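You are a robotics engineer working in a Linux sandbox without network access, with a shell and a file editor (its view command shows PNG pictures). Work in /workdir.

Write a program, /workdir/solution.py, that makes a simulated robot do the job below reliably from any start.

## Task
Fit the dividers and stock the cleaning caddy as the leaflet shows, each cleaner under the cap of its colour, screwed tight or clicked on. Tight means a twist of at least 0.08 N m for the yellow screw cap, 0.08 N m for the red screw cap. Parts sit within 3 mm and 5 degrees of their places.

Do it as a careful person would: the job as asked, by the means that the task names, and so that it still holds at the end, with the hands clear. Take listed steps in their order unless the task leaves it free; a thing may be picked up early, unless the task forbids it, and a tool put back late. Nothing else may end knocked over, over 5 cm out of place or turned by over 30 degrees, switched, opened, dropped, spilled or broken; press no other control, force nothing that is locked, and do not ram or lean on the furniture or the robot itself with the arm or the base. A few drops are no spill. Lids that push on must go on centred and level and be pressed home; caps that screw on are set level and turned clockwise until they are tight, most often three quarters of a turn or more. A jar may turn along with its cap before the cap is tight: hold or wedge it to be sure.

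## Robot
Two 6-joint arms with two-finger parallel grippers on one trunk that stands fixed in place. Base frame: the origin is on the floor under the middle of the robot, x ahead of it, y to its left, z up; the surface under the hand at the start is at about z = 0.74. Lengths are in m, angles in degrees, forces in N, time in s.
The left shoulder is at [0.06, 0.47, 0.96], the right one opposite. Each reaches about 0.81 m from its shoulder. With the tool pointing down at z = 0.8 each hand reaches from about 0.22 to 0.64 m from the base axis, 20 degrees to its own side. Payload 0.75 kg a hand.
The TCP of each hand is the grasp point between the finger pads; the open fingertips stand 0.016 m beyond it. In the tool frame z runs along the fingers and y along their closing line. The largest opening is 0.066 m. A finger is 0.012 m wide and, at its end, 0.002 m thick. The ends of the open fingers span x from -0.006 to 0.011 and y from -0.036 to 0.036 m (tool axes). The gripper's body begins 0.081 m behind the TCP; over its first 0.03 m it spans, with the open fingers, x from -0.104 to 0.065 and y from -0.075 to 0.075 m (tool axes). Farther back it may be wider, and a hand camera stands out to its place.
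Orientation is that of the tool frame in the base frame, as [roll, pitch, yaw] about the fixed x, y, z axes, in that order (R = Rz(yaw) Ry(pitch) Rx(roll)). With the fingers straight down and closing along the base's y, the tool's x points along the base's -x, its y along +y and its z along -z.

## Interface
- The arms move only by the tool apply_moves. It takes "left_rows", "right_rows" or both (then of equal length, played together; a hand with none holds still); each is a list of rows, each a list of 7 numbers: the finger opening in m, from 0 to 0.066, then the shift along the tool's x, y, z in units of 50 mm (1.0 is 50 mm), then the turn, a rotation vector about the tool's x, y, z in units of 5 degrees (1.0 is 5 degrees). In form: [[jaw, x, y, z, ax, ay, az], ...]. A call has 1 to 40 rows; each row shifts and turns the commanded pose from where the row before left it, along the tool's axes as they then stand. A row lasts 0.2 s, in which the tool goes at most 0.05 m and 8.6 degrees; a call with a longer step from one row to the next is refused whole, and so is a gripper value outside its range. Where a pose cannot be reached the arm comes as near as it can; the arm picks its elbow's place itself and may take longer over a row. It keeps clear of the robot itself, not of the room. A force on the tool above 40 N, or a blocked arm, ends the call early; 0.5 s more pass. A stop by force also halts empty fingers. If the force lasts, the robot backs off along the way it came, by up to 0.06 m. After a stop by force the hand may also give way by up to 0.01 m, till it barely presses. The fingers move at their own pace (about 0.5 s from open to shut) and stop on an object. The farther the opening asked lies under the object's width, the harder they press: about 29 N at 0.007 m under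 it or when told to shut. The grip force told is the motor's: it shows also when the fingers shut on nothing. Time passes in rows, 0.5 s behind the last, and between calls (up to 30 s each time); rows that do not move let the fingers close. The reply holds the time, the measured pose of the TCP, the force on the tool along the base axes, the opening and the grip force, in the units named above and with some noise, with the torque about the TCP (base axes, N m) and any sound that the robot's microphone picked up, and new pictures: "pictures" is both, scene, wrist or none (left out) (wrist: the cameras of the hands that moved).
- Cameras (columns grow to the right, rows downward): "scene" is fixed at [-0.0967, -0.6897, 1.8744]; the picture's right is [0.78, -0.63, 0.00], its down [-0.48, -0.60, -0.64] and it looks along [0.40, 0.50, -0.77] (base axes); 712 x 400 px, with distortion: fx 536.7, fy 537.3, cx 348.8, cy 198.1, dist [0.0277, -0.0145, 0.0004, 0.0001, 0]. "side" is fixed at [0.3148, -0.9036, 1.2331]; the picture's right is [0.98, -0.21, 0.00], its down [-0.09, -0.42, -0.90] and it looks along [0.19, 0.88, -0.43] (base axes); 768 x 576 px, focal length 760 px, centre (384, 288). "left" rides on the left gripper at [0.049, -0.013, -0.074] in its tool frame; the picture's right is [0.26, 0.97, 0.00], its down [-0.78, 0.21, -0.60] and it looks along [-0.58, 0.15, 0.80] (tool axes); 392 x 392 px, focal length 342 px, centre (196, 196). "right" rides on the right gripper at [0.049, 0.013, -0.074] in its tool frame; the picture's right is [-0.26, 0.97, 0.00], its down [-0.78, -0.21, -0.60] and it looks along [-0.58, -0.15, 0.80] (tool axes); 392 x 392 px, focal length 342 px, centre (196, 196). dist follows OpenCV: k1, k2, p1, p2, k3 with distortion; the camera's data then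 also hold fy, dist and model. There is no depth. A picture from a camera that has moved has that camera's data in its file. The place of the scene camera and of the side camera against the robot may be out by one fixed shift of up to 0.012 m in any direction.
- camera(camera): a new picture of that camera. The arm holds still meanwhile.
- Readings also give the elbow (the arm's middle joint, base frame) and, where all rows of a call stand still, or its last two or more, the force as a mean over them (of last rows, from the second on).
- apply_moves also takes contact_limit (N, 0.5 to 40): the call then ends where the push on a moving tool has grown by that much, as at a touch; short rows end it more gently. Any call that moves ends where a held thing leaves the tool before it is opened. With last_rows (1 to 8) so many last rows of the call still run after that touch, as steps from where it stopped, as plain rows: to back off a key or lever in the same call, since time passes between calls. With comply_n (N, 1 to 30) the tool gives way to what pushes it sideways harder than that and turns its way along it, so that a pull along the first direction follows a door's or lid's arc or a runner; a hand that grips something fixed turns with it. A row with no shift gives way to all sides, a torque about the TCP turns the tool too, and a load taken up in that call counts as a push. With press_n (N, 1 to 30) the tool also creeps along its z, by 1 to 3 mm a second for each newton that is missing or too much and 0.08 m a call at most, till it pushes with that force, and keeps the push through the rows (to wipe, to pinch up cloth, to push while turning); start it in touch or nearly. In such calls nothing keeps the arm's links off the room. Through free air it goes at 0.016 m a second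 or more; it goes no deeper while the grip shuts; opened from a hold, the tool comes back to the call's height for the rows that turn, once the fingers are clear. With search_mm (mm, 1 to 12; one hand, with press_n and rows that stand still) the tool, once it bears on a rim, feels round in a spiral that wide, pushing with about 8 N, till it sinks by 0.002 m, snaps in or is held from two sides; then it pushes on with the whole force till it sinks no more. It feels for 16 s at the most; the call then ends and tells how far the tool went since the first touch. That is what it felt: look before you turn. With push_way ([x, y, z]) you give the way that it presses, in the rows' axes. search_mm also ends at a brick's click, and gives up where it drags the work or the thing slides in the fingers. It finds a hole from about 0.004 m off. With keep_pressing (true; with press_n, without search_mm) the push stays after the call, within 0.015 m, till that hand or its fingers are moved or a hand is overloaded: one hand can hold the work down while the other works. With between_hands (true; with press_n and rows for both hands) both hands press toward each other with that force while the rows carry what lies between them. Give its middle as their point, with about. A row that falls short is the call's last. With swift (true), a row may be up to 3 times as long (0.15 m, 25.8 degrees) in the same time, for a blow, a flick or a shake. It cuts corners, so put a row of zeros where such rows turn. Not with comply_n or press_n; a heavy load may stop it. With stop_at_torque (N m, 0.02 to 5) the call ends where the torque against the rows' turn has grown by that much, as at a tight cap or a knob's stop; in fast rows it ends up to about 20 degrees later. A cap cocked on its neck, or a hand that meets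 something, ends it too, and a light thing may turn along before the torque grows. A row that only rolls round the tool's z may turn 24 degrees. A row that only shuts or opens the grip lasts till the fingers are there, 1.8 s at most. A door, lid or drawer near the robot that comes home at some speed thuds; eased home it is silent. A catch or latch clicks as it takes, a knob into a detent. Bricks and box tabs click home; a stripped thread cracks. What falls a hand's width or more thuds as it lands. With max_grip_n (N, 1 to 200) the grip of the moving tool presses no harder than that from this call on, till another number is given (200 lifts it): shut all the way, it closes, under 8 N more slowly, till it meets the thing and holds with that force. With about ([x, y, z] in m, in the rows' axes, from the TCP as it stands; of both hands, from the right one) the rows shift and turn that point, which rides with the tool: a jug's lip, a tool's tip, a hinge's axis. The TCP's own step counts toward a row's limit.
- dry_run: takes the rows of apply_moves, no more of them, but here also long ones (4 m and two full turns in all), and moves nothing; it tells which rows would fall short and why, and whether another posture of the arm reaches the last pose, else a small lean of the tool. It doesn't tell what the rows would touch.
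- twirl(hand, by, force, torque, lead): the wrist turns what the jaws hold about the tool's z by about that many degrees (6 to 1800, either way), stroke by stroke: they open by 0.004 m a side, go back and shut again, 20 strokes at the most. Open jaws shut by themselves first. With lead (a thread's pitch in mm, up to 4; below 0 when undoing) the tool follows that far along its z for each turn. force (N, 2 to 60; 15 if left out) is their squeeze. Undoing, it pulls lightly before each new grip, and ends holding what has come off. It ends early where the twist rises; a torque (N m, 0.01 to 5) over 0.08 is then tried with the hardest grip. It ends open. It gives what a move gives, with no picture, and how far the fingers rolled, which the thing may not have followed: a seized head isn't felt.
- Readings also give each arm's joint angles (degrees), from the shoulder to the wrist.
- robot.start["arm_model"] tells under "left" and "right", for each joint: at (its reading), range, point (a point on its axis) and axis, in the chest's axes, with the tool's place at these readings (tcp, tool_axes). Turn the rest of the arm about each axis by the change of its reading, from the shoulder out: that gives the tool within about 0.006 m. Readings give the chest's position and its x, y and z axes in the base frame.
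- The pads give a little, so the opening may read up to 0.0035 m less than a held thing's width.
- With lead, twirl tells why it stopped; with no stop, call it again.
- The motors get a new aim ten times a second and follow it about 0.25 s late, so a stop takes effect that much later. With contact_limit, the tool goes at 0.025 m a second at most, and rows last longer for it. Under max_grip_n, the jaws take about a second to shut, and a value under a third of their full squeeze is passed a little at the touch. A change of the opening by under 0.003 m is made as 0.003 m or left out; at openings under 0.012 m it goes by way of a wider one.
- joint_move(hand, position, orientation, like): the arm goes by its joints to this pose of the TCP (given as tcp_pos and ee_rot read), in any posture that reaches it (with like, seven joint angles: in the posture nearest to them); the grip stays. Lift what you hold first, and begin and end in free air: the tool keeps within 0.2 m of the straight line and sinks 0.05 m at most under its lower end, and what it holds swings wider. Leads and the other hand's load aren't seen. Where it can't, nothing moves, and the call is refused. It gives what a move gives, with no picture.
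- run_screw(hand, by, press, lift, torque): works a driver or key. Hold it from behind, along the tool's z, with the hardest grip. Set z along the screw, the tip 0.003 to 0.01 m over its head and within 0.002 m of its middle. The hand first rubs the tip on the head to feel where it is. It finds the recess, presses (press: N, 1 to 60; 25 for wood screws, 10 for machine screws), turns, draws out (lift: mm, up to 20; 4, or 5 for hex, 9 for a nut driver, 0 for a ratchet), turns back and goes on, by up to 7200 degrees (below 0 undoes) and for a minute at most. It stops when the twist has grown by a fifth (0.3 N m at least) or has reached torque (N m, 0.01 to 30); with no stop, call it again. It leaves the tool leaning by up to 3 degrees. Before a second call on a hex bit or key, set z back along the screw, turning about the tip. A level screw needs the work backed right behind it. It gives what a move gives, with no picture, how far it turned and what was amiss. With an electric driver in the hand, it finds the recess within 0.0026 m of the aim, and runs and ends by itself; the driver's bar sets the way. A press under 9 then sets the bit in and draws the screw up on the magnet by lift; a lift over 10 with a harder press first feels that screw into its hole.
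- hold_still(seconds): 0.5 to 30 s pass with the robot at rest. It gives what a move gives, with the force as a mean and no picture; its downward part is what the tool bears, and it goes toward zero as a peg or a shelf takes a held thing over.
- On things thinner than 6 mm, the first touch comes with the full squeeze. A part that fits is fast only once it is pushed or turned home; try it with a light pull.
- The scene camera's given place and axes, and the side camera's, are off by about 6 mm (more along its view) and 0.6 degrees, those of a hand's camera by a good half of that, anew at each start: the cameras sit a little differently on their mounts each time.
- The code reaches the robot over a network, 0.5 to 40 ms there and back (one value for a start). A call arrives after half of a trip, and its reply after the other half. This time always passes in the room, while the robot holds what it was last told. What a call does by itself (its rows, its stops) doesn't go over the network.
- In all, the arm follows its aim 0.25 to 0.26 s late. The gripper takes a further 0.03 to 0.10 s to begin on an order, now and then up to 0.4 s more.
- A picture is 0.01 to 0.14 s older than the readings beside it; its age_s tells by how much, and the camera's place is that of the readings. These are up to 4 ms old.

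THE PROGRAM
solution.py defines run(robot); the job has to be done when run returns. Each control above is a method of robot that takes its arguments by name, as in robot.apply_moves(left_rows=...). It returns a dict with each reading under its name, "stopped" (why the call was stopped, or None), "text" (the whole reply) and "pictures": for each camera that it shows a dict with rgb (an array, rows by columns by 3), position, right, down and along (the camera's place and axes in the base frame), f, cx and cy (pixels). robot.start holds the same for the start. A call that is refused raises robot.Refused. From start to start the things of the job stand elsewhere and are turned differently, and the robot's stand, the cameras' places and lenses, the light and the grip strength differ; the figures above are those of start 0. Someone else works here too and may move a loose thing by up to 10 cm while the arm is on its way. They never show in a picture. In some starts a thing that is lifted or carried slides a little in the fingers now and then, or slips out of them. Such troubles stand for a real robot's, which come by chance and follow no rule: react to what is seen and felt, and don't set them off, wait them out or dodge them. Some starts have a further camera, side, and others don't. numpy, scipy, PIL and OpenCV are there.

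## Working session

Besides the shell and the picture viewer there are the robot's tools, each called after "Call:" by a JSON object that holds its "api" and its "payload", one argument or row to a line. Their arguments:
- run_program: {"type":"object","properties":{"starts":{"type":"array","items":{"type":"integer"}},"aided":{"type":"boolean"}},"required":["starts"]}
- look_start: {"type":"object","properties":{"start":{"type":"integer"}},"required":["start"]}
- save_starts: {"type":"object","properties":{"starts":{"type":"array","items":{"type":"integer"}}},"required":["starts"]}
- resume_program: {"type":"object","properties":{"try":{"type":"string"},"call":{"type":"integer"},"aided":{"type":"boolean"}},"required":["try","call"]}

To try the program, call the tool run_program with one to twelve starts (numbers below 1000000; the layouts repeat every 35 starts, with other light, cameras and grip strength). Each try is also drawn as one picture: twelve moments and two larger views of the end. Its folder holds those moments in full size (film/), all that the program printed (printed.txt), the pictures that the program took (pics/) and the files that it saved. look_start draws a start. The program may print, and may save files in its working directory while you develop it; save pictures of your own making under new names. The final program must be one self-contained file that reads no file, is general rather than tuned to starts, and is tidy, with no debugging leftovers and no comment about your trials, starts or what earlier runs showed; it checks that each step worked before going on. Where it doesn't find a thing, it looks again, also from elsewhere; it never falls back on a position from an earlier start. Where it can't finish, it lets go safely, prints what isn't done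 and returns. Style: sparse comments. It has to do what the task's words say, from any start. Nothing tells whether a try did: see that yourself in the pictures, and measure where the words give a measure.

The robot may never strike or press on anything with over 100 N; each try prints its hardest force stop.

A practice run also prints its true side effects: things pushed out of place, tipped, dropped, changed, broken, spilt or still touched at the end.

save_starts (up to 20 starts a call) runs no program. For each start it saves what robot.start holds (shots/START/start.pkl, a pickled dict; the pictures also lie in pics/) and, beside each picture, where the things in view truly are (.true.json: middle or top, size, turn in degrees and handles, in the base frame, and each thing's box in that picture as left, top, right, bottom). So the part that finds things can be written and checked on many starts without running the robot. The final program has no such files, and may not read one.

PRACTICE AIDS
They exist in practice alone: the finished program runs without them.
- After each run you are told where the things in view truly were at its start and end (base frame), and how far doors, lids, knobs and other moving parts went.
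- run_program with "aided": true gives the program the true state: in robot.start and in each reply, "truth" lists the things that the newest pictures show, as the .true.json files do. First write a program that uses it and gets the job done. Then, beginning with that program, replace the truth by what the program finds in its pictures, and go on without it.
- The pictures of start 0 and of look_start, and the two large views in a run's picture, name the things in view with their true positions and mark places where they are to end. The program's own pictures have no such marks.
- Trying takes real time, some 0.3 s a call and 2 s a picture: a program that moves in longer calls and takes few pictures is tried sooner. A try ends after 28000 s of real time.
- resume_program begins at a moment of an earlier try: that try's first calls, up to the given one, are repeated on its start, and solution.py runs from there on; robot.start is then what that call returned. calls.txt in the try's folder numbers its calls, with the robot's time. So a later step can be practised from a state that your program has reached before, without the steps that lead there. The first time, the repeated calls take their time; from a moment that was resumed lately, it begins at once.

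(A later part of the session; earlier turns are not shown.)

```bash
cd /workdir && cat src/g_body.py src/h_search.py
```

```text
FAST, STEADY, SLOW = 0.04, 0.025, 0.008
OPEN = 0.066


class Trouble(Exception):
    pass


def raised(T, dz):
    return frame(T[:3, 3] + UP * dz, T[:3, :3])


@lru_cache(maxsize=None)
def skin(solid, pitch=0.009):
    """Points spread over a solid's surface."""
    corners, points = solid.verts, []
    for a, b, c in corners[ConvexHull(corners).simplices]:
        n = int(max(norm(a - b), norm(b - c), norm(c - a)) / pitch) + 1
        points += [a + (b - a) * i / n + (c - a) * j / n for i in range(n + 1) for j in range(n + 1 - i)]
    points = np.vstack([corners, points])
    return points[np.unique(np.rint(points / pitch * 1.5), axis=0, return_index=True)[1]]


@lru_cache(maxsize=None)
def hand_skin(jaw):
    return np.vstack([skin(s) for s in finger_shapes(jaw, False)] + [skin(s, 0.02) for s in GRIPPER])


class Body(Scene):
    """Moving and looking."""

    def __init__(self, robot):
        super().__init__(robot.start)
        self.robot, self.heard = robot, ""

    def call(self, control, **arguments):
        try:
            reply = getattr(self.robot, control)(**arguments)
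        except self.robot.Refused as refusal:
            raise Trouble(f"{control} was refused: {refusal}")
        self.heard += str(reply.get("heard", ""))
        for arm in self.arms:
            arm.sense(reply)
        return reply

    def shoot(self, arm):
        pic = Picture(self.robot.camera(camera=arm.name)["pictures"][arm.name])
        arm.took(pic)
        return pic

    def look(self, arm, focus):
        return self.observe(arm, self.shoot(arm), self.known(), focus)

    def bones(self, arm, T):
        """Balls that cover the forearm and hand: their centres and radii."""
        q = arm.joints(T, -4 * DEG)
        points = arm.chain(arm.q if q is None else q)[1]
        balls = np.array([(0, 0, 0, 25), (0, 25, -30, 35), (0, -25, -30, 35), (0, 45, -90, 42), (0, -45, -90, 42),
                          (42, 0, -90, 30), (-45, 0, -130, 40), (-90, 0, -125, 38), (0, 0, -150, 45)]) * MM
        fore = np.c_[np.linspace(points[2], points[3], 6), np.full(6, 0.05)]
        return np.vstack([np.c_[carry(T, balls[:, :3]), balls[:, 3]], fore])

    def other(self, arm):
        return self.left if arm is self.right else self.right

    def apart(self, arm, T, other_at=None):
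        other = self.other(arm)
        a, b = self.bones(arm, T), self.bones(other, other.where() if other_at is None else other_at)
        return (np.linalg.norm(a[:, None, :3] - b[:, :3], axis=2) - a[:, 3:] - b[:, 3]).min()

    def room(self, points, skip=(), placed=None, least=0.04):
        """How near the points come to any thing; placed gives things other poses than their present ones."""
        least = min(least, KEEP_OUT.distance(points))
        for thing in self.known():
            if thing in skip:
                continue
            near = carry(inv((placed or {}).get(thing, thing.where())), points)
            near = near[np.linalg.norm(near - thing.middle, axis=1) < thing.radius + least]
            for solid in thing.solids if len(near) else ():
                least = min(least, solid.distance(near))
        return least

    def load_of(self, arm):
        return [thing for thing in self.known() if thing.rides_on(arm)]

    def clearance(self, arm, T):
        """Room around the hand and its load in free travel; trays are allowed for by height alone."""
        points, load = [hand_skin(round(arm.jaw if arm.held is None else arm.width, 3))], self.load_of(arm)
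        for thing in load:
            points += [carry(inv(arm.where()) @ thing.where(), skin(solid, 0.015)) for solid in thing.solids]
        points = carry(T, np.vstack(points))
        return min(self.room(points, load), points[:, 2].min() - TABLE - 0.015)

    def route(self, arm, goals, pace):
        """A joint path through the goals, along straight lines where the joints allow; None if out of range."""
        path, T, q = [], arm.where(), arm.q
        for goal in goals:
            end = arm.joints(goal, -3 * DEG)
            if end is None:
                return None
            rough = arm.side * (end[0] - q[0] - end[5] + q[5])
            change = goal[:3, :3] @ T[:3, :3].T
            turn = rough + wrap(heading(change) - rough)
            rest, shift = rotvec(about(2, -turn) @ change), goal[:3, 3] - T[:3, 3]
            n = int(max(norm(shift), np.hypot(turn, norm(rest)) / 3.5) / pace) + 1
            line = [arm.joints(frame(T[:3, 3] + f * shift, about(2, f * turn) @ rot(f * rest) @ T[:3, :3]), -5 * DEG)
                    for f in np.arange(1, n + 1) / n]
            if any(step is None for step in line) or np.abs(np.diff([q] + line, axis=0)).max() > 25 * DEG:
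                line = list(np.linspace(q, end, int(norm((end - q) * LEVERS) / pace) + 2)[1:])
            path, T, q = path + line, goal, end
        return path

    def follow(self, paths, free=True):
        """Lead the arms along their joint paths."""
        before = {arm: arm.q for arm in paths}
        rows = {arm: arm.rows(path) for arm, path in paths.items()}
        count = max(map(len, rows.values()))
        for first in range(0, count, 40):
            part = {arm.name + "_rows": np.array(own + [[arm.jaw] + [0] * 6] * (count - len(own)))[first:first + 40].tolist()
                    for arm, own in rows.items()}
            reply = self.call("apply_moves", **part)
            stopped = reply["stopped"] or ("out of reach" if "out of reach" in reply["text"] else None)
            if stopped:
                for arm in paths:
                    arm.aim = arm.read
                raise Trouble(f"stopped on the way: {stopped}")
        for arm in paths if free else ():
            arm.learn(before[arm])

    def move(self, arm, *goals, pace=STEADY, free=True):
        path = self.route(arm, goals, pace)
        if path is None:
            raise Trouble(f"the {arm.name} hand does not reach that far")
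        self.follow({arm: path}, free)

    def settle(self, arm, goal, point=(0, 0, 0), within=MM, tries=4, free=True):
        """Come down anew until the point, given in the tool, stands at its place; the joints stop a little at random."""
        for k in range(tries):
            miss = carry(goal, point) - carry(arm.where(), point)
            if norm(miss[:2]) < within * (1 + k / 8) and abs(miss[2]) < 3.5 * MM:
                return
            self.move(arm, self.drawn_in(arm, raised(goal, 0.007)), goal, pace=0.005, free=free)

    def drawn_in(self, arm, T):
        """The pose itself if it is in reach, else the nearest such pose toward the shoulder."""
        inward = (arm.shoulder - T[:3, 3]) * (1, 1, 0)
        for step in np.arange(0, 0.16, 0.01):
            near = frame(T[:3, 3] + step * inward / norm(inward), T[:3, :3])
            if arm.joints(near) is not None:
                return near
        return T

    def leaned(self, arm, T, pivot):
        """The pose itself if it is in reach, else the pose tipped about the pivot until it is."""
        axis = about(2, self.bearing(arm, pivot))[:, 1]
        for angle in np.arange(0, 12) * DEG:
            near = frame(pivot, rot(-angle * axis)) @ frame(-pivot) @ T
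            if arm.joints(near, -DEG) is not None:
                return near
        return T

    def way_to(self, arm, goal):
        """A joint path to the goal over everything in between."""
        here, pace, best = arm.where(), STEADY if arm.held else FAST, None
        wanted = min(0.018, self.clearance(arm, here) - MM, self.clearance(arm, goal) - MM)
        for rise in (None, 0, 0.02, 0.04, 0.07, 0.1, 0.14):
            level = max(here[2, 3], goal[2, 3]) + (rise or 0)
            vias = [self.drawn_in(arm, raised(T, level - T[2, 3])) for T in (here, goal) if level > T[2, 3] + MM]
            path = self.route(arm, ([] if rise is None else vias) + [goal], pace)
            if path:
                spare = min(self.clearance(arm, T) - (0.018 if min(norm((T - end)[:2, 3]) for end in (here, goal)) > 0.03
                                                       else wanted) for T in map(arm.reached, path))
                if spare >= 0:
                    return path
                if best is None or spare > best[0] + 2 * MM:
                    best = spare, path
        if best is None:
            raise Trouble(f"the {arm.name} hand has no way to go")
        return best[1]

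    def travel(self, goals):
        """Go to the goals. Where the other arm is in the way, go round by the arm's own side, or send that one home."""
        paths = {arm: self.way_to(arm, goal) for arm, goal in goals.items()}
        for arm, goal in goals.items() if len(goals) == 1 else ():
            if self.brushes(arm, paths[arm]) and self.apart(arm, goal) > 0.02:
                detour = self.way_to(arm, self.home(arm))
                if not self.brushes(arm, detour):
                    self.follow({arm: detour})
                    paths[arm] = self.way_to(arm, goal)
            if self.brushes(arm, paths[arm]):
                self.follow({self.other(arm): self.way_to(self.other(arm), self.home(self.other(arm)))})
        self.follow(paths)

    def brushes(self, arm, path):
        return min(self.apart(arm, arm.reached(q)) for q in path) < min(0.012, self.apart(arm, arm.where()) - MM)

    def back_off(self, arm, height):
        """Rise after a push or a stop."""
        goal = self.drawn_in(arm, raised(arm.where(), height))
        if arm.joints(goal, -3 * DEG) is None:
            goal = arm.reached(np.clip(arm.q - (0, height / LEVERS[1], 0, 0, 0, 0), LOWEST, HIGHEST))
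        self.move(arm, goal, pace=0.015, free=False)
        self.take_aim(arm)

    def take_aim(self, arm):
        """Give the motors a known aim, where the arm stands."""
        arm.aim = arm.chain(arm.q - arm.rest(arm.q))[0]
        self.call("joint_move", hand=arm.name, position=arm.aim[:3, 3].tolist(),
                  orientation=Rotation.from_matrix(arm.aim[:3, :3]).as_euler("xyz", degrees=True).tolist(),
                  like=np.degrees(np.insert(arm.q, 2, 0)).tolist())

    def jaws(self, arm, opening, **options):
        arm.jaw = float(np.clip(opening, 0, OPEN))
        return self.call("apply_moves", **{arm.name + "_rows": [[arm.jaw, 0, 0, 0, 0, 0, 0]]}, **options)

    def vantages(self, arm, target, yaw, lean, distance, swing):
        """Poses in reach whose camera has the target in the middle, each with its distance from the wish."""
        options = [(abs(turn) + abs(tip) + 90 * abs(scale - 1), turn, tip, scale) for turn, tip, scale in product(
            range(-swing, swing + 1, 15), range(-30, 41, 10), (1, 0.85, 1.15, 1.3, 1.5, 0.7))]
        for cost, turn, tip, scale in sorted(options, key=lambda option: option[0]):
            R = pointing(yaw + turn * DEG, lean + tip * DEG)
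            T = frame(target - R @ carry(arm.camera.pose, UP * distance * scale), R)
            if T[2, 3] > TABLE + 0.08 and arm.joints(T, 6 * DEG) is not None:
                yield cost, T

    def first_clear(self, arm, options, other_at=()):
        """The first pose that has room, and a way to it past the other hand at each of these poses."""
        for _, T in options:
            way = [(frame(f * (self.home(arm) - T)[:3, 3]) @ T, 0.035 - 0.05 * f) for f in (0, 0.2, 0.4)]
            if all(self.apart(arm, P, at) > least for at in other_at for P, least in way) and self.clearance(arm, T) > 0.03:
                return T
        raise Trouble(f"the {arm.name} camera has no place to look from")

    def vantage(self, arm, target, yaw, lean, distance):
        return self.first_clear(arm, self.vantages(arm, target, yaw, lean, distance, 60))

    @staticmethod
    def bearing(arm, point):
        return np.arctan2(*(point - arm.shoulder)[1::-1])

    def home(self, arm):
        return frame((0.3, -0.33 * arm.side, 1.0), pointing(arm.side * 25 * DEG))
# views over the table: the point in their middle, and the hand's turn and lean in degrees
SURVEY = {"left": ((0.54, 0.13, 0), (0.47, 0.27, -10), (0.45, 0.08, 15), (0.65, 0.15, -45, 10)),
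          "right": ((0.55, -0.38, 0), (0.56, -0.35, 35), (0.52, -0.13, 0), (0.52, -0.1, -35))}


class Search(Body):
    """Finding the things."""

    def __init__(self, robot):
        super().__init__(robot)
        self.label_known = False

    def overview(self, arm, x, y, turn=0, lean=-8):
        target = np.array([x, y, TABLE + 0.03])
        return self.vantage(arm, target, self.bearing(arm, target) + turn * DEG, lean * DEG, 0.38)

    def study(self, arm, pic, wanted):
        if any(divider.pose is None or divider in wanted for divider in self.loose(self.dividers)):
            self.find_rack(arm, pic)
        shares = self.observe(arm, pic, self.known(), self.things)
        missing = [thing for thing in self.loose(self.caps + self.cleaners) if thing.pose is None or thing.doubted]
        for thing in dict.fromkeys(missing + wanted):
            if shares.get(thing, 0) < GOOD_FIT and self.find(arm, pic, thing):
                shares[thing] = 1.0
        return shares

    def find_rack(self, arm, pic):
        """In their tray's clips the dividers hide each other's borders, so they are first found as one."""
        clips = {divider: y for divider, y in zip(self.dividers, CLIPS) if divider.parent is None}
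        before, self.rack.solids = {divider: divider.pose for divider in clips}, rack_shape(clips)
        for divider in clips:
            divider.pose = None
        found = self.find(arm, pic, self.rack)
        for divider, y in clips.items():
            divider.pose = before[divider]
            if found:
                divider.put(standing(0, y * MM, 0), spread(1.5, 0.5, 0.7, 0.5), self.rack)
                divider.hand_to(None)

    def calibrate(self, arm, shots):
        """The fingers show where the camera sits on the hand; the picture that agrees best with the rest is used."""
        fits = []
        for pic in shots:
            arm.took(pic)
            fits.append(self.fit_fingers(arm, pic))
        fits = [fit for fit in fits if fit[2] and fit[2].share > 0.6]
        if fits:
            self.belief.fuse(*min(fits, key=lambda a: sum(norm((a[2].step - b[2].step)[:3]) for b in fits)))

    def survey(self):
        """Look over the table. The pictures are gone through twice, as the first pass finds the wrists' errors."""
        shots = {arm: [] for arm in self.arms}
        for arm in self.arms:
            arm.jaw = OPEN
        for k in range(4):
            self.travel({arm: self.overview(arm, *SURVEY[arm.name][k]) for arm in self.arms})
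            for arm in self.arms:
                shots[arm].append(self.shoot(arm))
        for arm in self.arms:
            self.calibrate(arm, shots[arm])
        prior = self.belief.P.copy()
        for _ in range(2):
            self.belief.P, self.label_known = prior.copy(), False
            for thing in [*self.things, self.rack]:
                thing.pose = None
            for arm in self.arms:
                arm.errors[[0, *range(6, 18)]] = 0
            for k in range(4):
                for arm in self.arms:
                    arm.took(shots[arm][k])
                for arm in self.arms:
                    self.study(arm, shots[arm][k], [self.caddy] if self.caddy.pose is None else [])
                    self.read_label(arm, shots[arm][k])

    def read_label(self, arm, pic):
        side = self.label_side(arm, pic) if self.caddy.pose is not None and not self.label_known else 0
        if side:
            self.label_known = True
            self.caddy.pose = self.caddy.pose @ standing(0, 0, 0, (side < 0) * np.pi)

    def seek(self, arm, thing):
        """Look for a thing around its last known place, then all over the table."""
        spots = [] if thing.pose is None else [(*thing.centre()[:2], turn) for turn in (0, 40, -40)]
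        tries = [(arm, spot) for spot in spots + list(SURVEY[arm.name])]
        tries += [(each, (x, -y * each.side, turn)) for each in (arm, self.other(arm))
                  for x, y, turn in product((0.55, 0.33), (0.1, 0.28, 0.45), (-25, 25))]
        for each, spot in tries:
            if each.held:
                continue
            try:
                self.travel({each: self.overview(each, *spot)})
            except Trouble:
                continue
            if self.study(each, self.shoot(each), [thing]).get(thing, 0) > GOOD_FIT:
                return
        raise Trouble(f"the {thing.name} cannot be found")

    def find_label(self):
        arm = self.right
        for k in range(6):
            if self.label_known:
                return
            T = self.caddy.where()
            facing = heading(T) + np.pi / 2
            facing = wrap(facing - self.bearing(arm, T[:3, 3]), np.pi) + self.bearing(arm, T[:3, 3]) + (k % 2) * np.pi
            eye = arm if k < 4 else self.left
            try:
                self.travel({eye: self.vantage(eye, self.caddy.centre(), wrap(facing), 0, 0.28 + 0.04 * (k // 2))})
            except Trouble:
                continue
            pic = self.shoot(eye)
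            self.study(eye, pic, [self.caddy])
            self.read_label(eye, pic)
        if not self.label_known:
            raise Trouble("the caddy's label cannot be seen")
```

```bash
cd /workdir && cat src/i_handle.py src/j_place.py
```

```text
PAD = np.array([1.5, 0, 6]) * MM
TIP = np.array([3.5, 0, 14.9]) * MM
SQUEEZE = {"push cap": 14}
Grip = namedtuple("Grip", "cost tool point width opening")


def gripping(cost, point, R, width, opening, pad=PAD):
    point = np.array(point, float)
    return Grip(cost, frame(point - R @ pad, R), point, width, opening)


class Handling(Search):
    """Choosing grips, and picking things up and letting them go."""

    def grips(self, arm, thing):
        """Ways to take a thing, as tool poses in the thing's frame."""
        if thing is self.caddy:
            for side, x, yaw, lean, roll in product((1, -1), (0, 12, -12), (0, 180), range(-10, 41, 10), (0, 5, -5, 10, -10)):
                yield gripping(abs(x) + abs(lean) + 5 * abs(roll), np.array([x, side * 67.7, 49]) * MM,
                               pointing(yaw * DEG, lean * DEG, roll * DEG), 3 * MM, 0.03)
        elif thing.kind == "divider":
            spots = (0, 18, 55, 70, 82) if thing is self.dividers[0] else (18, 32, 45)
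            for x, side, yaw, lean, roll in product(spots, (1, -1), (0, 180), range(0, 41, 10), range(-36, 37, 3)):
                yield gripping(0.12 * x + 0.3 * lean + 2 * abs(roll), np.array([side * x, 0, 45]) * MM,
                               pointing(yaw * DEG, lean * DEG, roll * DEG), 3 * MM, 0.02)
        else:
            piece = self.cap_on(thing) or thing
            base, width = heading(thing.where()), 2 * piece.half[0]
            heights = {"bottle": (75, 80), "shaker": (76,), "can": (88,)}.get(piece.kind, (max(12, 700 * piece.height),))
            foot = 0 if piece is thing else piece.pose[2, 3]
            yaws = base + np.arange(4) * np.pi / 2 if piece.kind == "bottle" else np.radians(np.arange(-180, 180, 15))
            leans = (0,) if thing.kind == "screw cap" else range(0, 36, 5)
            rolls = (0, 3, -3) if piece in self.cleaners else (0,)
            for height, yaw, lean, roll, slack in product(heights, yaws, leans, rolls, (18, 9)):
                turn = abs(wrap(yaw - self.bearing(arm, thing.centre()))) / DEG
                yield gripping(height - heights[0] + lean + 6 * abs(roll) + 0.2 * turn + 2 * (18 - slack),
                               UP * (foot + height * MM), pointing(yaw - base, lean * DEG, roll * DEG),
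                               width, min(OPEN, width + slack * MM), PAD * UP if piece.kind == "screw cap" else PAD)

    def hand_room(self, T, jaw, thing):
        return self.room(carry(T, hand_skin(round(jaw, 3))), [thing, self.cap_on(thing)])

    def squared(self, thing, tool, point):
        """The tool's pose on the thing once the fingers have squeezed it square."""
        across = tool[:3, 1] * (1, 1, 0)
        if thing.kind in ("caddy", "divider", "bottle") and not self.cap_on(thing):
            across = np.rint(across / np.abs(across).max() * 0.7)
        turn = np.cross(tool[:3, 1], across / norm(across))
        R = rot(turn * np.arcsin(norm(turn)) / max(norm(turn), 1e-9)) @ tool[:3, :3]
        return frame(point - R @ (carry(inv(tool), point) * (1, 0, 1)), R)

    def choose(self, arm, thing, places, lift, rise):
        """The easiest grip that has room and reach where the thing stands, and at one of its places if it has any."""
        T, options = thing.where(), []
        for grip in sorted(self.grips(arm, thing), key=lambda grip: grip.cost):
            if options and grip.cost > min(option[0] for option in options):
                break
            tool = T @ grip.tool
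            if arm.joints(tool, 3 * DEG) is None or arm.joints(raised(tool, lift)) is None:
                continue
            spare = self.hand_room(tool, grip.opening, thing)
            if spare > MM and not places:
                options.append((grip.cost, grip, None))
            held = self.squared(thing, grip.tool, grip.point)
            for extra, place in places if spare > MM else ():
                tool = place @ held
                if arm.joints(tool, 4 * DEG) is not None and arm.joints(raised(tool, rise), 2 * DEG) is not None:
                    tool = raised(tool, 0.006 if thing.kind == "divider" else 0)
                    room = min(spare, self.hand_room(tool, min(OPEN, grip.width + 0.01), thing))
                    if room > MM:
                        options.append((grip.cost + extra + 4 * max(0, 7 - room / MM), grip, place))
        if not options:
            raise Trouble(f"no grip on the {thing.name} is in reach")
        return min(options, key=lambda option: option[0])[1:]

    def reach_for(self, arm, thing, grip):
        """Look at a thing from close by and bring the open fingers down around it."""
        hover = max(thing.height - grip.point[2], 0.008) + 0.03
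        arm.jaw = OPEN
        self.travel({arm: self.drawn_in(arm, raised(thing.where() @ grip.tool, hover))})
        thing.loosen(spread(2, 0.2, 1.5 if thing.kind == "divider" else 0, 1))
        shares = self.look(arm, [thing])
        if max(shares.get(thing, 0), shares.get(self.cap_on(thing), 0)) < GOOD_FIT:
            raise Trouble(f"the {thing.name} is not where it was")
        arm.jaw = grip.opening
        tool = self.leaned(arm, thing.where() @ grip.tool, carry(thing.where(), grip.point))
        self.move(arm, self.drawn_in(arm, raised(tool, hover - 0.014)), pace=SLOW)
        self.move(arm, tool, pace=SLOW)
        if arm.where()[2, 3] > tool[2, 3] + 0.009:
            raise Trouble(f"the fingers do not come down around the {thing.name}")
        self.settle(arm, tool, within=2.5 * MM, tries=2)
        return tool

    def pick(self, arm, thing, grip, lift):
        tool = self.reach_for(arm, thing, grip)
        if thing.kind == "divider":  # tip it about its foot, or it would lever its tray along
            arm.jaw, foot = 0.009, carry(inv(tool) @ thing.where(), grip.point * (1, 1, 0.2))
            self.move(arm, tool @ frame((0, foot[1], 0)), pace=SLOW)
        self.jaws(arm, 0, max_grip_n=SQUEEZE.get((self.cap_on(thing) or thing).kind, 200))
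        if not grip.width - 5 * MM < arm.width < grip.width + 6 * MM or arm.width < MM:
            raise Trouble(f"the fingers missed the {thing.name}")
        thing.origin = thing.where()
        thing.hand_to(arm)
        thing.pose, arm.held, arm.gripped = inv(self.squared(thing, inv(thing.pose), grip.point)), thing, arm.width
        thing.loosen(spread(1.5, 1.5, 2, 1.5))
        self.move(arm, self.drawn_in(arm, raised(arm.where(), lift)), pace=0.015)

    def holding(self, arm, pose):
        """The tool's pose that puts its load at this pose."""
        return self.leaned(arm, pose @ inv(arm.held.pose), pose[:3, 3])

    def release(self, arm, parent):
        thing, arm.held = arm.held, None
        thing.hand_to(parent)
        self.jaws(arm, arm.width + 0.011)
        return thing

    def let_go(self, arm, parent, height=0.05):
        self.release(arm, parent)
        self.move(arm, self.drawn_in(arm, raised(arm.where(), height)), pace=0.015)
        self.jaws(arm, OPEN)

    def stand(self, thing, z, sigmas):
        thing.put(standing(*thing.pose[:2, 3], z, heading(thing.pose)), sigmas, thing.parent)

    def put_back(self, arm):
        thing = arm.held
        self.travel({arm: self.holding(arm, raised(thing.origin, 0.02))})
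        self.look(arm, [thing])
        self.move(arm, self.holding(arm, thing.origin), pace=0.005, free=False)
        self.let_go(arm, None)
        thing.put(thing.origin, spread(4, 1, 0.5, 4))

    def press(self, arm, point, forces, sound):
        """Push straight down with the fingertips, harder from one force to the next until the sound is heard."""
        options = []
        for turn in range(-90, 91, 30):
            R = pointing(self.bearing(arm, point) + turn * DEG)
            tool = self.leaned(arm, frame(point - R @ TIP, R), point)
            if arm.joints(tool, -DEG) is not None:
                options.append((min(0.015, self.hand_room(raised(tool, 0.02), 0.012, None)) - abs(turn) * 2e-5, tool))
        if not options:
            raise Trouble(f"the {arm.name} hand does not reach that far")
        tool, arm.jaw = max(options, key=lambda option: option[0])[1], 0.012
        self.travel({arm: self.drawn_in(arm, raised(tool, 0.02))})
        self.move(arm, raised(tool, 0.005), pace=0.005)
        self.settle(arm, raised(tool, 0.005), TIP, 1.5 * MM)
        q = arm.joints(tool, -3 * DEG)
        give, reached = arm.give(q, TIP, -UP), 0
        for force in forces:
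            self.follow({arm: [q + f * give for f in [*np.linspace(reached, force, 6), force, force]]}, free=False)
            print('     pressed',force,gap(tool,arm.where())/U)  # dbg
            reached = force
            if sound in self.heard:
                break
        self.follow({arm: [q + f * give for f in np.linspace(reached, 0, 6)]
                     + [arm.joints(self.drawn_in(arm, raised(tool, dz)), -5 * DEG) for dz in (0.01, 0.02, 0.035)]}, free=False)
        self.jaws(arm, OPEN)
class Placing(Handling):
    """One hand brings a part to its seat while the other one watches."""

    def __init__(self, robot):
        super().__init__(robot)
        self.sides = []

    def host(self, part):
        return self.cleaners[self.caps.index(part)] if part in self.caps else self.caddy

    def seats(self, part):
        """The poses that a part may take on its host, each with a cost."""
        if part is self.dividers[0]:
            return [(0, standing(0, 0, CADDY_FLOOR, yaw)) for yaw in (0, np.pi)]
        if part in self.dividers:
            side = 1 if part is self.dividers[1] else -1
            return [(0, standing(side * CELL[0] / 2, 0, CADDY_FLOOR, yaw)) for yaw in (np.pi / 2, -np.pi / 2)]
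        yaw = heading(part.where()) - heading(self.host(part).where())
        if part in self.caps:
            return [(0.05 * abs(turn), standing(0, 0, CAP_SEATS[self.host(part).kind], yaw + turn * DEG))
                    for turn in range(-90, 91, 15)]
        _, _, column, row = STOCK[self.cleaners.index(part)]
        if part.kind == "bottle":
            yaw -= wrap(yaw, np.pi / 2)
        return [(100 * abs(turn), standing(column * CELL[0], row * CELL[1], CADDY_FLOOR, yaw + turn * np.pi / 2))
                for turn in (0, 1, -1)]

    def off(self, part, seat):
        return gap(self.host(part).where() @ seat, part.where())

    def over(self, arm, height):
        """The tool's pose that holds its load this high over its seat."""
        return self.holding(arm, self.host(arm.held).where() @ raised(arm.held.seat, height))

    @staticmethod
    def sight(origin, points, screens):
        distance, pieces = np.linalg.norm(points - origin, axis=1), []
        for solids, T in screens:
            T = frame(-origin) @ T
            pieces += [(None, solid, T) for solid in solids]
        return (cast(pieces, (points - origin) / distance[:, None])[1] > distance).mean()

    def post(self, worker, target, worker_at):
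        """Send the free hand to where its camera has a good sight of the other one's load, from a fresh side."""
        eye, tool, load, part = self.other(worker), worker_at[0], self.load_of(worker), worker.held
        watched = {thing: tool @ inv(worker.where()) @ thing.where() for thing in load}
        if part in self.caps:
            watched[self.host(part)] = self.host(part).where()
        points = np.vstack([carry(T, skin(solid, 0.015)) for thing, T in watched.items() for solid in thing.solids])
        points = points[points[:, 2] > points[:, 2].max() - 0.045]
        points = points[::1 + len(points) // 80]
        foot = carry(watched.get(self.caddy, self.caddy.where()), MM * np.array(block((-104, 0, 104), (-69, 69), (0, 62))))
        screens = [(finger_shapes(round(worker.width, 4), False) + GRIPPER, tool), ([ROBOT_STAND], np.eye(4))]
        near = [(thing.solids, thing.where()) for thing in self.known()
                if thing not in watched and norm(thing.centre() - target) < 0.16]
        options = []
        for cost, T in self.vantages(eye, target, self.bearing(eye, target), 12 * DEG, 0.25, 90):
            lens = carry(T, eye.camera.pose[:3, 3])
            side = (lens - target) / norm(lens - target)
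            stale = max([ramp(side @ used, 0.7, 0.95) for used in self.sides[-2:]], default=0)
            edge_on = max(0, 0.5 - abs(watched[part][:3, 1] @ side)) if part in self.dividers else 0
            flat = max(0, (0.35 if part in self.caps else 0.55) - side[2])
            seen = self.sight(lens, points, screens + near) + 0.6 * self.sight(lens, foot, screens)
            remote = 2 * max(0, norm(lens - target) - 0.25) + 0.4 * ramp(lens[0], 0.19, 0.04)
            options.append((0.0015 * cost + 0.4 * stale + edge_on + 1.5 * flat + remote - seen, T))
        eye.jaw = OPEN
        self.travel({eye: self.first_clear(eye, sorted(options, key=lambda option: option[0]), worker_at)})
        side = eye.camera.where()[:3, 3] - target
        self.sides.append(side / norm(side))
        print('   post az %.0f dip %.0f dist %.2f'%(np.arctan2(side[1],side[0])/DEG,np.arcsin(self.sides[-1][2])/DEG,norm(side)))  # dbg

    def watch(self, part):
        """Both cameras look at a part and its host; a host that is out of their sight is trusted."""
        host = self.host(part)
        seen = [self.look(arm, [self.caddy, host, part]) for arm in self.arms]
        found = {thing for shares in seen for thing, share in shares.items() if share > GOOD_FIT}
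        found |= {thing.parent for thing in found - {part}}
        for thing in (host, part):
            if thing not in found and (thing is part or any(thing in shares for shares in seen)):
                raise Trouble(f"the {thing.name} is not seen where it should be")

    def take(self, arm, part, lift, rise):
        """Pick a part up, unless it is in the hand already, by a grip that also suits its seat."""
        if arm.held is None:
            T = self.host(part).where()
            grip, place = self.choose(arm, part, [(cost, T @ seat) for cost, seat in self.seats(part)], lift, rise)
            print('grip',part.name,grip.point/MM,'cost %.0f'%grip.cost,Rotation.from_matrix((part.where()@grip.tool)[:3,:3]).as_euler('xyz',degrees=True))  # dbg
            part.seat = inv(T) @ place
            self.pick(arm, part, grip, lift)

    def bring(self, arm, rise, sweep=()):
        part, tool = arm.held, self.over(arm, 0)
        target = carry(self.host(part).where() @ part.seat, UP * (0 if part in self.caps else 0.06))
        self.post(arm, target, [tool, raised(tool, rise), *sweep])
        self.travel({arm: self.over(arm, rise)})

    def line_up(self, arm, height, within):
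        """Look and correct until the load hangs this high over its seat."""
        part = arm.held
        for k in range(5):
            self.watch(part)
            off = self.off(part, raised(part.seat, height))
            print('   off',off/U)  # dbg
            if off[2] < 5 * MM and norm(off[:2]) < within * (1 + k / 5) and norm(off[3:]) < (1.5 + k) * DEG:
                return
            self.move(arm, self.over(arm, height), pace=SLOW)
            self.settle(arm, self.over(arm, height), part.pose[:3, 3], within, 2)
        raise Trouble(f"the {part.name} does not come over its place")

    def set_down(self, arm):
        cleaner = arm.held
        self.line_up(arm, 0.006, 3 * MM)
        self.move(arm, self.over(arm, -MM), pace=0.004, free=False)
        self.settle(arm, self.over(arm, -MM), cleaner.pose[:3, 3], free=False)
        print('   off',self.off(cleaner,cleaner.seat)/U)  # dbg
        self.caddy.loosen(spread(1, 0, 0, 0.5))
        self.let_go(arm, self.caddy, 0.06)
        self.stand(cleaner, CADDY_FLOOR, spread(2, 0.3, 0.2, 3))
        self.watch(cleaner)
```

```bash
cd /workdir && cat src/k_caps.py src/l_job.py
```

```text
STROKE = 100 * DEG
TWIST = 0.15
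PUSHES = (14, 21, 28, 33)


class Capping(Placing):
    """Screwing and clicking caps on, with the left hand."""

    def sweep(self, cap, centre):
        """The tool's poses through that stroke about a screw cap which leaves the open fingers the most room."""
        options = []
        for yaw in np.radians(np.arange(-180, 180, 10)):
            poses = [frame(centre, pointing(yaw - turn)) for turn in np.linspace(0, STROKE, 7)]
            joints = [self.left.joints(T, 3 * DEG) for T in poses]
            if all(q is not None for q in joints) and np.abs(np.diff(joints, axis=0)).max() < 1:
                room = min(self.room(carry(T, hand_skin(OPEN)), [cap, self.host(cap)]) for T in poses)
                options.append((min(room, 0.012) - 0.002 * abs(joints[3][5]), poses))
        if not options:
            raise Trouble(f"the {cap.name} is out of reach")
        return max(options, key=lambda option: option[0])[1]

    def set_on(self, cap):
        """Lower a cap until it rests on its cleaner; the hand still holds it."""
        arm, cleaner, sweep = self.left, self.host(cap), ()
        rest, above = CAP_RESTS[cleaner.kind] - CAP_SEATS[cleaner.kind], cleaner.height - CAP_SEATS[cleaner.kind]
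        self.take(arm, cap, above + 0.012, above + 0.015)
        if cap.kind == "screw cap":
            sweep = self.sweep(cap, self.over(arm, rest)[:3, 3])
            cap.seat = standing(*cap.seat[:3, 3], heading(inv(cleaner.where()) @ sweep[0] @ cap.pose))
        self.bring(arm, above + 0.015, sweep)
        self.line_up(arm, above + 0.006, 1.3 * MM)
        self.move(arm, self.over(arm, rest - 0.002), pace=0.003, free=False)
        cleaner.loosen(spread(1, 0, 0.5, 1))
        cap.slide(0.3)
        self.watch(cap)
        off = self.off(cap, raised(cap.seat, rest))
        print('   set on',off/U); tr(self,cap.paint)  # dbg
        if norm(off[:2]) > 3 * MM or off[2] > 4.5 * MM or norm(off[3:5]) > 5 * DEG:
            raise Trouble(f"the {cap.name} does not sit level on the {cleaner.name}")

    def leave_on(self, cap, height):
        """The fingers have let go: the cap is taken to lie on its cleaner, which may have been shifted."""
        self.left.held = None
        cap.put(standing(0, 0, height), spread(0.7, 2.5, 1.5, 0), self.host(cap))
        self.host(cap).hand_to(self.caddy)
        self.stand(self.host(cap), CADDY_FLOOR, spread(3, 0.3, 0.2, 12 if cap.kind == "screw cap" else 1))
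        self.caddy.loosen(spread(1, 0, 0, 0.5))

    def sits(self, cap, height):
        self.watch(cap)
        off = self.off(cap, standing(0, 0, height))
        print('   sits',off/U); tr(self,cap.paint)  # dbg
        return norm(off[:2]) < 3 * MM and off[2] < 3 * MM and norm(off[3:5]) < 5 * DEG

    def fasten(self, cap):
        cap.put(standing(0, 0, CAP_SEATS[self.host(cap).kind]), spread(0.3, 0.4, 0.3, 0), self.host(cap))
        cap.fast = True

    def click_on(self, cap):
        arm, cleaner = self.left, self.host(cap)
        if cap.parent is not cleaner or not self.sits(cap, CAP_RESTS[cleaner.kind]):
            self.heard = ""
            self.set_on(cap)
            self.let_go(arm, cleaner, 0.035)
            self.leave_on(cap, CAP_RESTS[cleaner.kind])
            if not self.sits(cap, CAP_RESTS[cleaner.kind]):
                raise Trouble(f"the {cap.name} lies askew")
        if "snap" not in self.heard:
            self.press(arm, cap.top(), PUSHES, "snap")
            self.leave_on(cap, CAP_SEATS[cleaner.kind])
        if not self.sits(cap, CAP_SEATS[cleaner.kind]) or "snap" not in self.heard:
            raise Trouble(f"the {cap.name} does not click on")
        self.fasten(cap)

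    def straddle(self, cap):
        """Bring the open fingers down on both sides of a screw cap that lies on its bottle."""
        arm = self.left
        tool, arm.jaw = self.sweep(cap, cap.top() + UP * (PAD[2] - 0.3 * cap.height))[0], 2 * cap.half[0] + 0.016
        self.travel({arm: self.drawn_in(arm, raised(tool, 0.03))})
        self.move(arm, tool, pace=SLOW)

    def screw_on(self, cap):
        """Turn the cap stroke by stroke; it is tight when the bottle, wedged in its cell, stops three in a row."""
        arm, bottle, stops = self.left, self.host(cap), 0
        if cap.parent is bottle:
            self.straddle(cap)
        else:
            self.set_on(cap)
        start = raised(arm.where(), -0.002)
        self.leave_on(cap, CAP_SEATS["bottle"] + 0.002)
        for stroke in range(16):
            if stroke:
                arm.jaw = 2 * cap.half[0] + 0.014
                self.move(arm, start, free=False)
            reply = self.call("twirl", hand=arm.name, by=STROKE / DEG, force=15, torque=TWIST, lead=3)
            arm.jaw = min(arm.width, OPEN)
            self.take_aim(arm)
            stops = stops + 1 if "torque asked" in (reply["stopped"] or "") else 0
            if stops == 3:
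                break
        self.move(arm, self.drawn_in(arm, raised(arm.where(), 0.04)), pace=0.015)
        self.jaws(arm, OPEN)
        if not self.sits(cap, CAP_SEATS["bottle"]):
            self.unscrew(cap)
            raise Trouble(f"the {cap.name} did not take the thread")
        if stops < 3:
            raise Trouble(f"the {cap.name} is not tight yet")
        self.fasten(cap)

    def unscrew(self, cap):
        arm = self.left
        self.straddle(cap)
        self.call("twirl", hand=arm.name, by=-900, force=20, lead=-3)
        if arm.width < 2 * cap.half[0] + 0.003:
            arm.jaw, arm.held, arm.gripped = 0, cap, arm.width
            cap.put(frame(PAD * UP + UP * 0.7 * cap.height, pointing(0)), spread(2, 3, 2, 0), arm)
        else:
            arm.jaw = min(arm.width, OPEN)
        self.take_aim(arm)
BENCH = standing(0.3, 0.03, TABLE, -np.pi / 2)
ATTEMPTS = 6


class Job(Capping):
    """The leaflet's steps, each checked and tried again if need be."""

    tray_place = None

    def hand_for(self, thing):
        return self.left if thing in self.caps + self.dividers else self.right

    def at_bench(self, slack):
        off = gap(self.caddy.where(), BENCH)
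        return self.caddy.parent is None and norm(off[:2]) < 0.012 * slack and abs(off[5]) < 6 * DEG * slack

    def fetch_caddy(self, caddy):
        """Bring the caddy to where both hands reach it upright, its label to the front."""
        arm, eye = self.right, self.left
        for _ in range(4):
            if self.at_bench(1):
                return
            if arm.held is None:
                turn = wrap(heading(BENCH) - heading(caddy.where()))
                places = [(200 * share, standing(*BENCH[:3, 3] + (0.05 * share, -0.1 * share, 0), heading(BENCH) - share * turn))
                          for share in (0, 0.3, 0.6, 1)]
                grip, caddy.seat = self.choose(arm, caddy, places, 0.03, 0.03)
                self.travel({eye: self.home(eye)})
                self.pick(arm, caddy, grip, 0.03)
            place, routes = caddy.seat, []
            for x, y, lift in product((0.34, 0.38, 0.3), (-0.04, -0.09, 0.02), (0.03, 0.05)):
                vias = [standing(x, y, TABLE + lift, heading(T)) for T in (caddy.where(), place)] + [raised(place, lift)]
                path = self.route(arm, [self.holding(arm, T) for T in vias], STEADY)
                if path:
                    routes.append((min(0.01, *(self.clearance(arm, arm.reached(q)) for q in path)), path))
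            if not routes:
                raise Trouble("the caddy has no way to go")
            print('   caddy room',max(r[0] for r in routes))  # dbg
            self.follow({arm: max(routes, key=lambda route: route[0])[1]})
            self.post(arm, caddy.centre(), [self.holding(arm, place), arm.where()])
            self.look(eye, [caddy])
            self.move(arm, self.holding(arm, raised(place, 0.008)), pace=SLOW)
            self.look(eye, [caddy])
            self.move(arm, self.holding(arm, place), pace=0.005, free=False)
            self.let_go(arm, None)
            self.stand(caddy, TABLE, spread(3, 0.2, 0.1, 2))
            self.watch(caddy)
        raise Trouble("the caddy is not at the work place")

    def slide_tray(self, shift):
        """Slide the tray of dividers and caps, with the fingers astride its nearest divider."""
        arm, handle, load = self.left, self.dividers[2], self.loose(self.dividers + self.caps)
        grip, _ = self.choose(arm, handle, [], 0.03, 0.03)
        tool = frame(shift + 0.006 * shift / norm(shift)) @ self.reach_for(arm, handle, grip)
        arm.jaw = 0.012
        self.move(arm, self.leaned(arm, tool, tool[:3, 3]), pace=0.005, free=False)
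        for thing in load:
            thing.doubted = True
            if thing in self.dividers:
                thing.put(frame(shift) @ thing.pose, spread(6, 1, 2, 4))
        self.jaws(arm, 0.026)
        self.back_off(arm, 0.05)
        for thing in load:
            if thing.doubted:
                self.seek(arm, thing)

    def bring_in_reach(self, divider):
        """Draw the tray nearer for a divider that stands too far off, and slide it back before the last one."""
        last = self.dividers[2]
        for _ in range(3):
            outward = divider.centre() - self.left.shoulder
            away = divider.where()[:3, 1] * (1, 1, 0) * np.sign(outward @ divider.where()[:3, 1])
            beyond, drawn = outward @ away - 0.6, (self.tray_place - last.centre()) @ away
            if divider is not last and beyond > 0.02:
                self.slide_tray(-beyond * away)
            elif divider is last and drawn > 0.035:
                self.slide_tray((drawn - 0.02) * away)
            else:
                return

    def lead_in(self, divider):
        """Dip one end into its guide, clear of the wall, and slide it up to the wall so that the other end clears."""
        end, seat = np.sign(inv(divider.pose)[0, 3]) or 1, self.caddy.where() @ divider.seat
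        return [self.holding(self.left, seat @ frame((end * along * MM, 0, height * MM), about(1, end * dip * MM / divider.half[0])))
                for height, along, dip in ((72, -3.5, 6), (58, -3.5, 6), (58, 2, 6), (47, 2.5, 3))]

    def fit_divider(self, divider):
        arm = self.left
        if divider.origin is None:
            self.bring_in_reach(divider)
        if not self.seated(divider):
            self.take(arm, divider, 0.04, 0.078)
            self.bring(arm, 0.078)
            self.line_up(arm, 0.072, 1.8 * MM)
            for height, way in ((0.042, self.lead_in(divider)), (0.022, ()), (0.004, ())):
                self.move(arm, *way, self.over(arm, height), pace=0.004, free=False)
                self.caddy.loosen(spread(2 if way else 1, 0, 0, 0.7))
                divider.slide(0.25)
                self.watch(divider)
                print('   off',self.off(divider,divider.seat)/U)  # dbg
                off = self.off(divider, divider.seat)
                if off[2] > height + 0.01 or norm(off[3:5]) > 3.5 * DEG:
                    raise Trouble(f"the {divider.name} does not go down")
            self.let_go(arm, self.caddy)
            divider.put(divider.seat, spread(1, 2.5, 1.2, 0.7), self.caddy)
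            self.watch(divider)
            print('   END off',self.off(divider,divider.seat)/U)  # dbg
            if not self.seated(divider):
                raise Trouble(f"the {divider.name} is not down in its place")
        divider.put(divider.seat, spread(0.4, 0.3, 0.4, 0.2), self.caddy)
        divider.fast = True

    def seated(self, divider):
        """Its ends are hidden by the walls, which also hold them: what counts is its height and its face."""
        if divider.seat is None or divider.parent in self.arms:
            return False
        off = gap(np.eye(4), inv(self.caddy.where() @ divider.seat) @ divider.where())
        return abs(off[0]) < 0.012 and abs(off[1]) < 4.5 * MM and off[2] < 4 * MM and norm(off[3:]) < 5 * DEG

    def off_cell(self, cleaner):
        return self.off(cleaner, self.seats(cleaner)[0][1])

    def in_cell(self, cleaner):
        off = self.off_cell(cleaner)
        return cleaner.parent not in self.arms and norm(off[:2]) < 0.015 and off[2] < 0.01

    def centred(self, cleaner, within=1.9 * MM):
        off = self.off_cell(cleaner)
        print('   END off',cleaner.name,off/U)  # dbg
        return self.in_cell(cleaner) and norm(off[:2]) < within and abs(off[5]) < within / MM * 1.5 * DEG

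    def stock(self, cleaner):
        arm = self.right
        if not self.in_cell(cleaner):
            self.take(arm, cleaner, 0.03, 0.075)
            self.bring(arm, 0.075)
            self.watch(cleaner)
            self.bring(arm, 0.075)
            self.line_up(arm, 0.073, 3 * MM)
            self.move(arm, self.over(arm, 0.007), pace=0.012)
            self.caddy.loosen(spread(1, 0, 0, 0.5))
            self.set_down(arm)
        self.centred(cleaner)  # dbg
        if not self.in_cell(cleaner):
            raise Trouble(f"the {cleaner.name} is not in its cell")
        cleaner.hand_to(self.caddy)

    def centre(self, cleaner):
        """Lift a closed cleaner a little by its cap, and stand it square in the middle of its cell."""
        for k in range(4):
            if self.centred(cleaner, (1.8 + 0.1 * k) * MM):
                return
            self.take(self.left, cleaner, 0.007, 0.007)
            self.bring(self.left, 0.007)
            self.set_down(self.left)
        raise Trouble(f"the {cleaner.name} is not in the middle of its cell")

    def inspect(self, caddy):
        """Measure the stocked caddy from four sides, and put right what the fingers have nudged."""
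        closed = [cleaner for cleaner, cap in zip(self.cleaners, self.caps) if cap.fast]
        for _ in range(4):
            caddy.loosen(spread(1.5, 0, 0, 1))
            for cleaner in closed:
                cleaner.loosen(spread(2, 0, 0, 2))
            found = set()
            for arm, turn in product(self.arms, (35, -35)):
                target = carry(caddy.where(), (0.03 * arm.side, 0, 0.08))
                self.travel({arm: self.vantage(arm, target, self.bearing(arm, target) + turn * DEG, -10 * DEG, 0.27)})
                found |= {thing for thing, share in self.look(arm, [caddy, *self.caps]).items() if share > GOOD_FIT}
            for thing in [caddy] + [self.cap_on(cleaner) for cleaner in closed]:
                if thing not in found:
                    raise Trouble(f"the {thing.name} is not seen where it should be")
            astray = [cleaner for cleaner in closed if not self.centred(cleaner, 2.1 * MM)]
            if not astray:
                return
            for cleaner in astray:
                self.centre(cleaner)
        raise Trouble("not every cleaner stays in the middle of its cell")

    def come_clear(self):
        """Let go of what has slipped or was missed, and raise both hands."""
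        for arm in self.arms:
            if arm.held and abs(arm.width - arm.gripped) > min(4 * MM, 0.6 * arm.gripped):
                lost, arm.held = arm.held, None
                print(f"the {lost.name} slipped out")
                lost.hand_to(None)
                self.stand(lost, TABLE if lost is self.caddy else TABLE + TRAY, spread(10, 2, 0.2, 10))
            if arm.held is None:
                self.jaws(arm, arm.width + 0.011)
            self.back_off(arm, 0.03 if arm.where()[2, 3] > 0.88 else 0.06)
            if arm.held is None:
                self.jaws(arm, OPEN)

    def recover(self, thing, afresh):
        """Find the thing and its host again; afresh, a held thing is first put back for a new grip."""
        self.come_clear()
        for arm in self.arms:
            if arm.held and afresh:
                self.put_back(arm)
        for lost in dict.fromkeys([self.caddy, self.host(thing), thing]):
            if not any(lost.rides_on(arm) for arm in self.arms) and not (lost.parent and self.cap_on(lost)):
                self.seek(self.hand_for(lost), lost)

    def attempt(self, step, thing):
        self.sides = []
        for k in range(ATTEMPTS):
            try:
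                if k:
                    self.recover(thing, afresh=k % 3 == 0)
                step(thing)
                return True
            except Trouble as trouble:
                print(f"trouble: {trouble}")
                tr(self,thing.name.split()[0])  # dbg
        return False

    def prepare(self, _):
        self.survey()
        for thing in self.things:
            if thing.pose is None:
                self.seek(self.hand_for(thing), thing)
        self.find_label()
        self.tray_place = self.dividers[2].centre()

    def steps(self):
        """What to do, with what, how it is called, and whether the later steps depend on it."""
        yield self.prepare, self.caddy, "find the things", True
        yield self.fetch_caddy, self.caddy, "bring the caddy to the work place", True
        for divider in self.dividers:
            yield self.fit_divider, divider, f"fit the {divider.name}", True
        for cleaner in self.cleaners:
            yield self.stock, cleaner, f"stock the {cleaner.name}", True
        for cleaner, cap in zip(self.cleaners, self.caps):
            yield self.screw_on if cap.kind == "screw cap" else self.click_on, cap, f"close the {cleaner.name}", False
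            if cap.fast:
                yield self.centre, cleaner, f"centre the {cleaner.name}", False
        yield self.inspect, self.caddy, "check the stocked caddy", False

    def empty_hands(self):
        self.come_clear()
        for arm in self.arms:
            try:
                if arm.held:
                    self.put_back(arm)
            except Trouble:
                down = arm.where()[:3, :3].T @ -UP * 0.1
                self.call("apply_moves", **{arm.name + "_rows": [[arm.jaw, *down.tolist(), 0, 0, 0]] * 40}, contact_limit=15)
                arm.aim = arm.read
                self.release(arm, None)
                self.back_off(arm, 0.08)

    def work(self):
        """Go through the steps and take the hands away; returns what is left undone."""
        undone, stuck = [], False
        for step, thing, name, needed in self.steps():
            if stuck:
                undone.append(name)
            elif not self.attempt(step, thing):
                undone.append(name)
                try:
                    self.empty_hands()
                    stuck = needed
                except Trouble:
                    stuck = True
        for arm in self.arms:
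            try:
                self.travel({arm: self.home(arm)})
            except Trouble:
                undone.append(f"take the {arm.name} hand away")
        return undone


def run(robot):
    undone = Job(robot).work()
    print("not done: " + "; ".join(undone) if undone else "the caddy is stocked")
```

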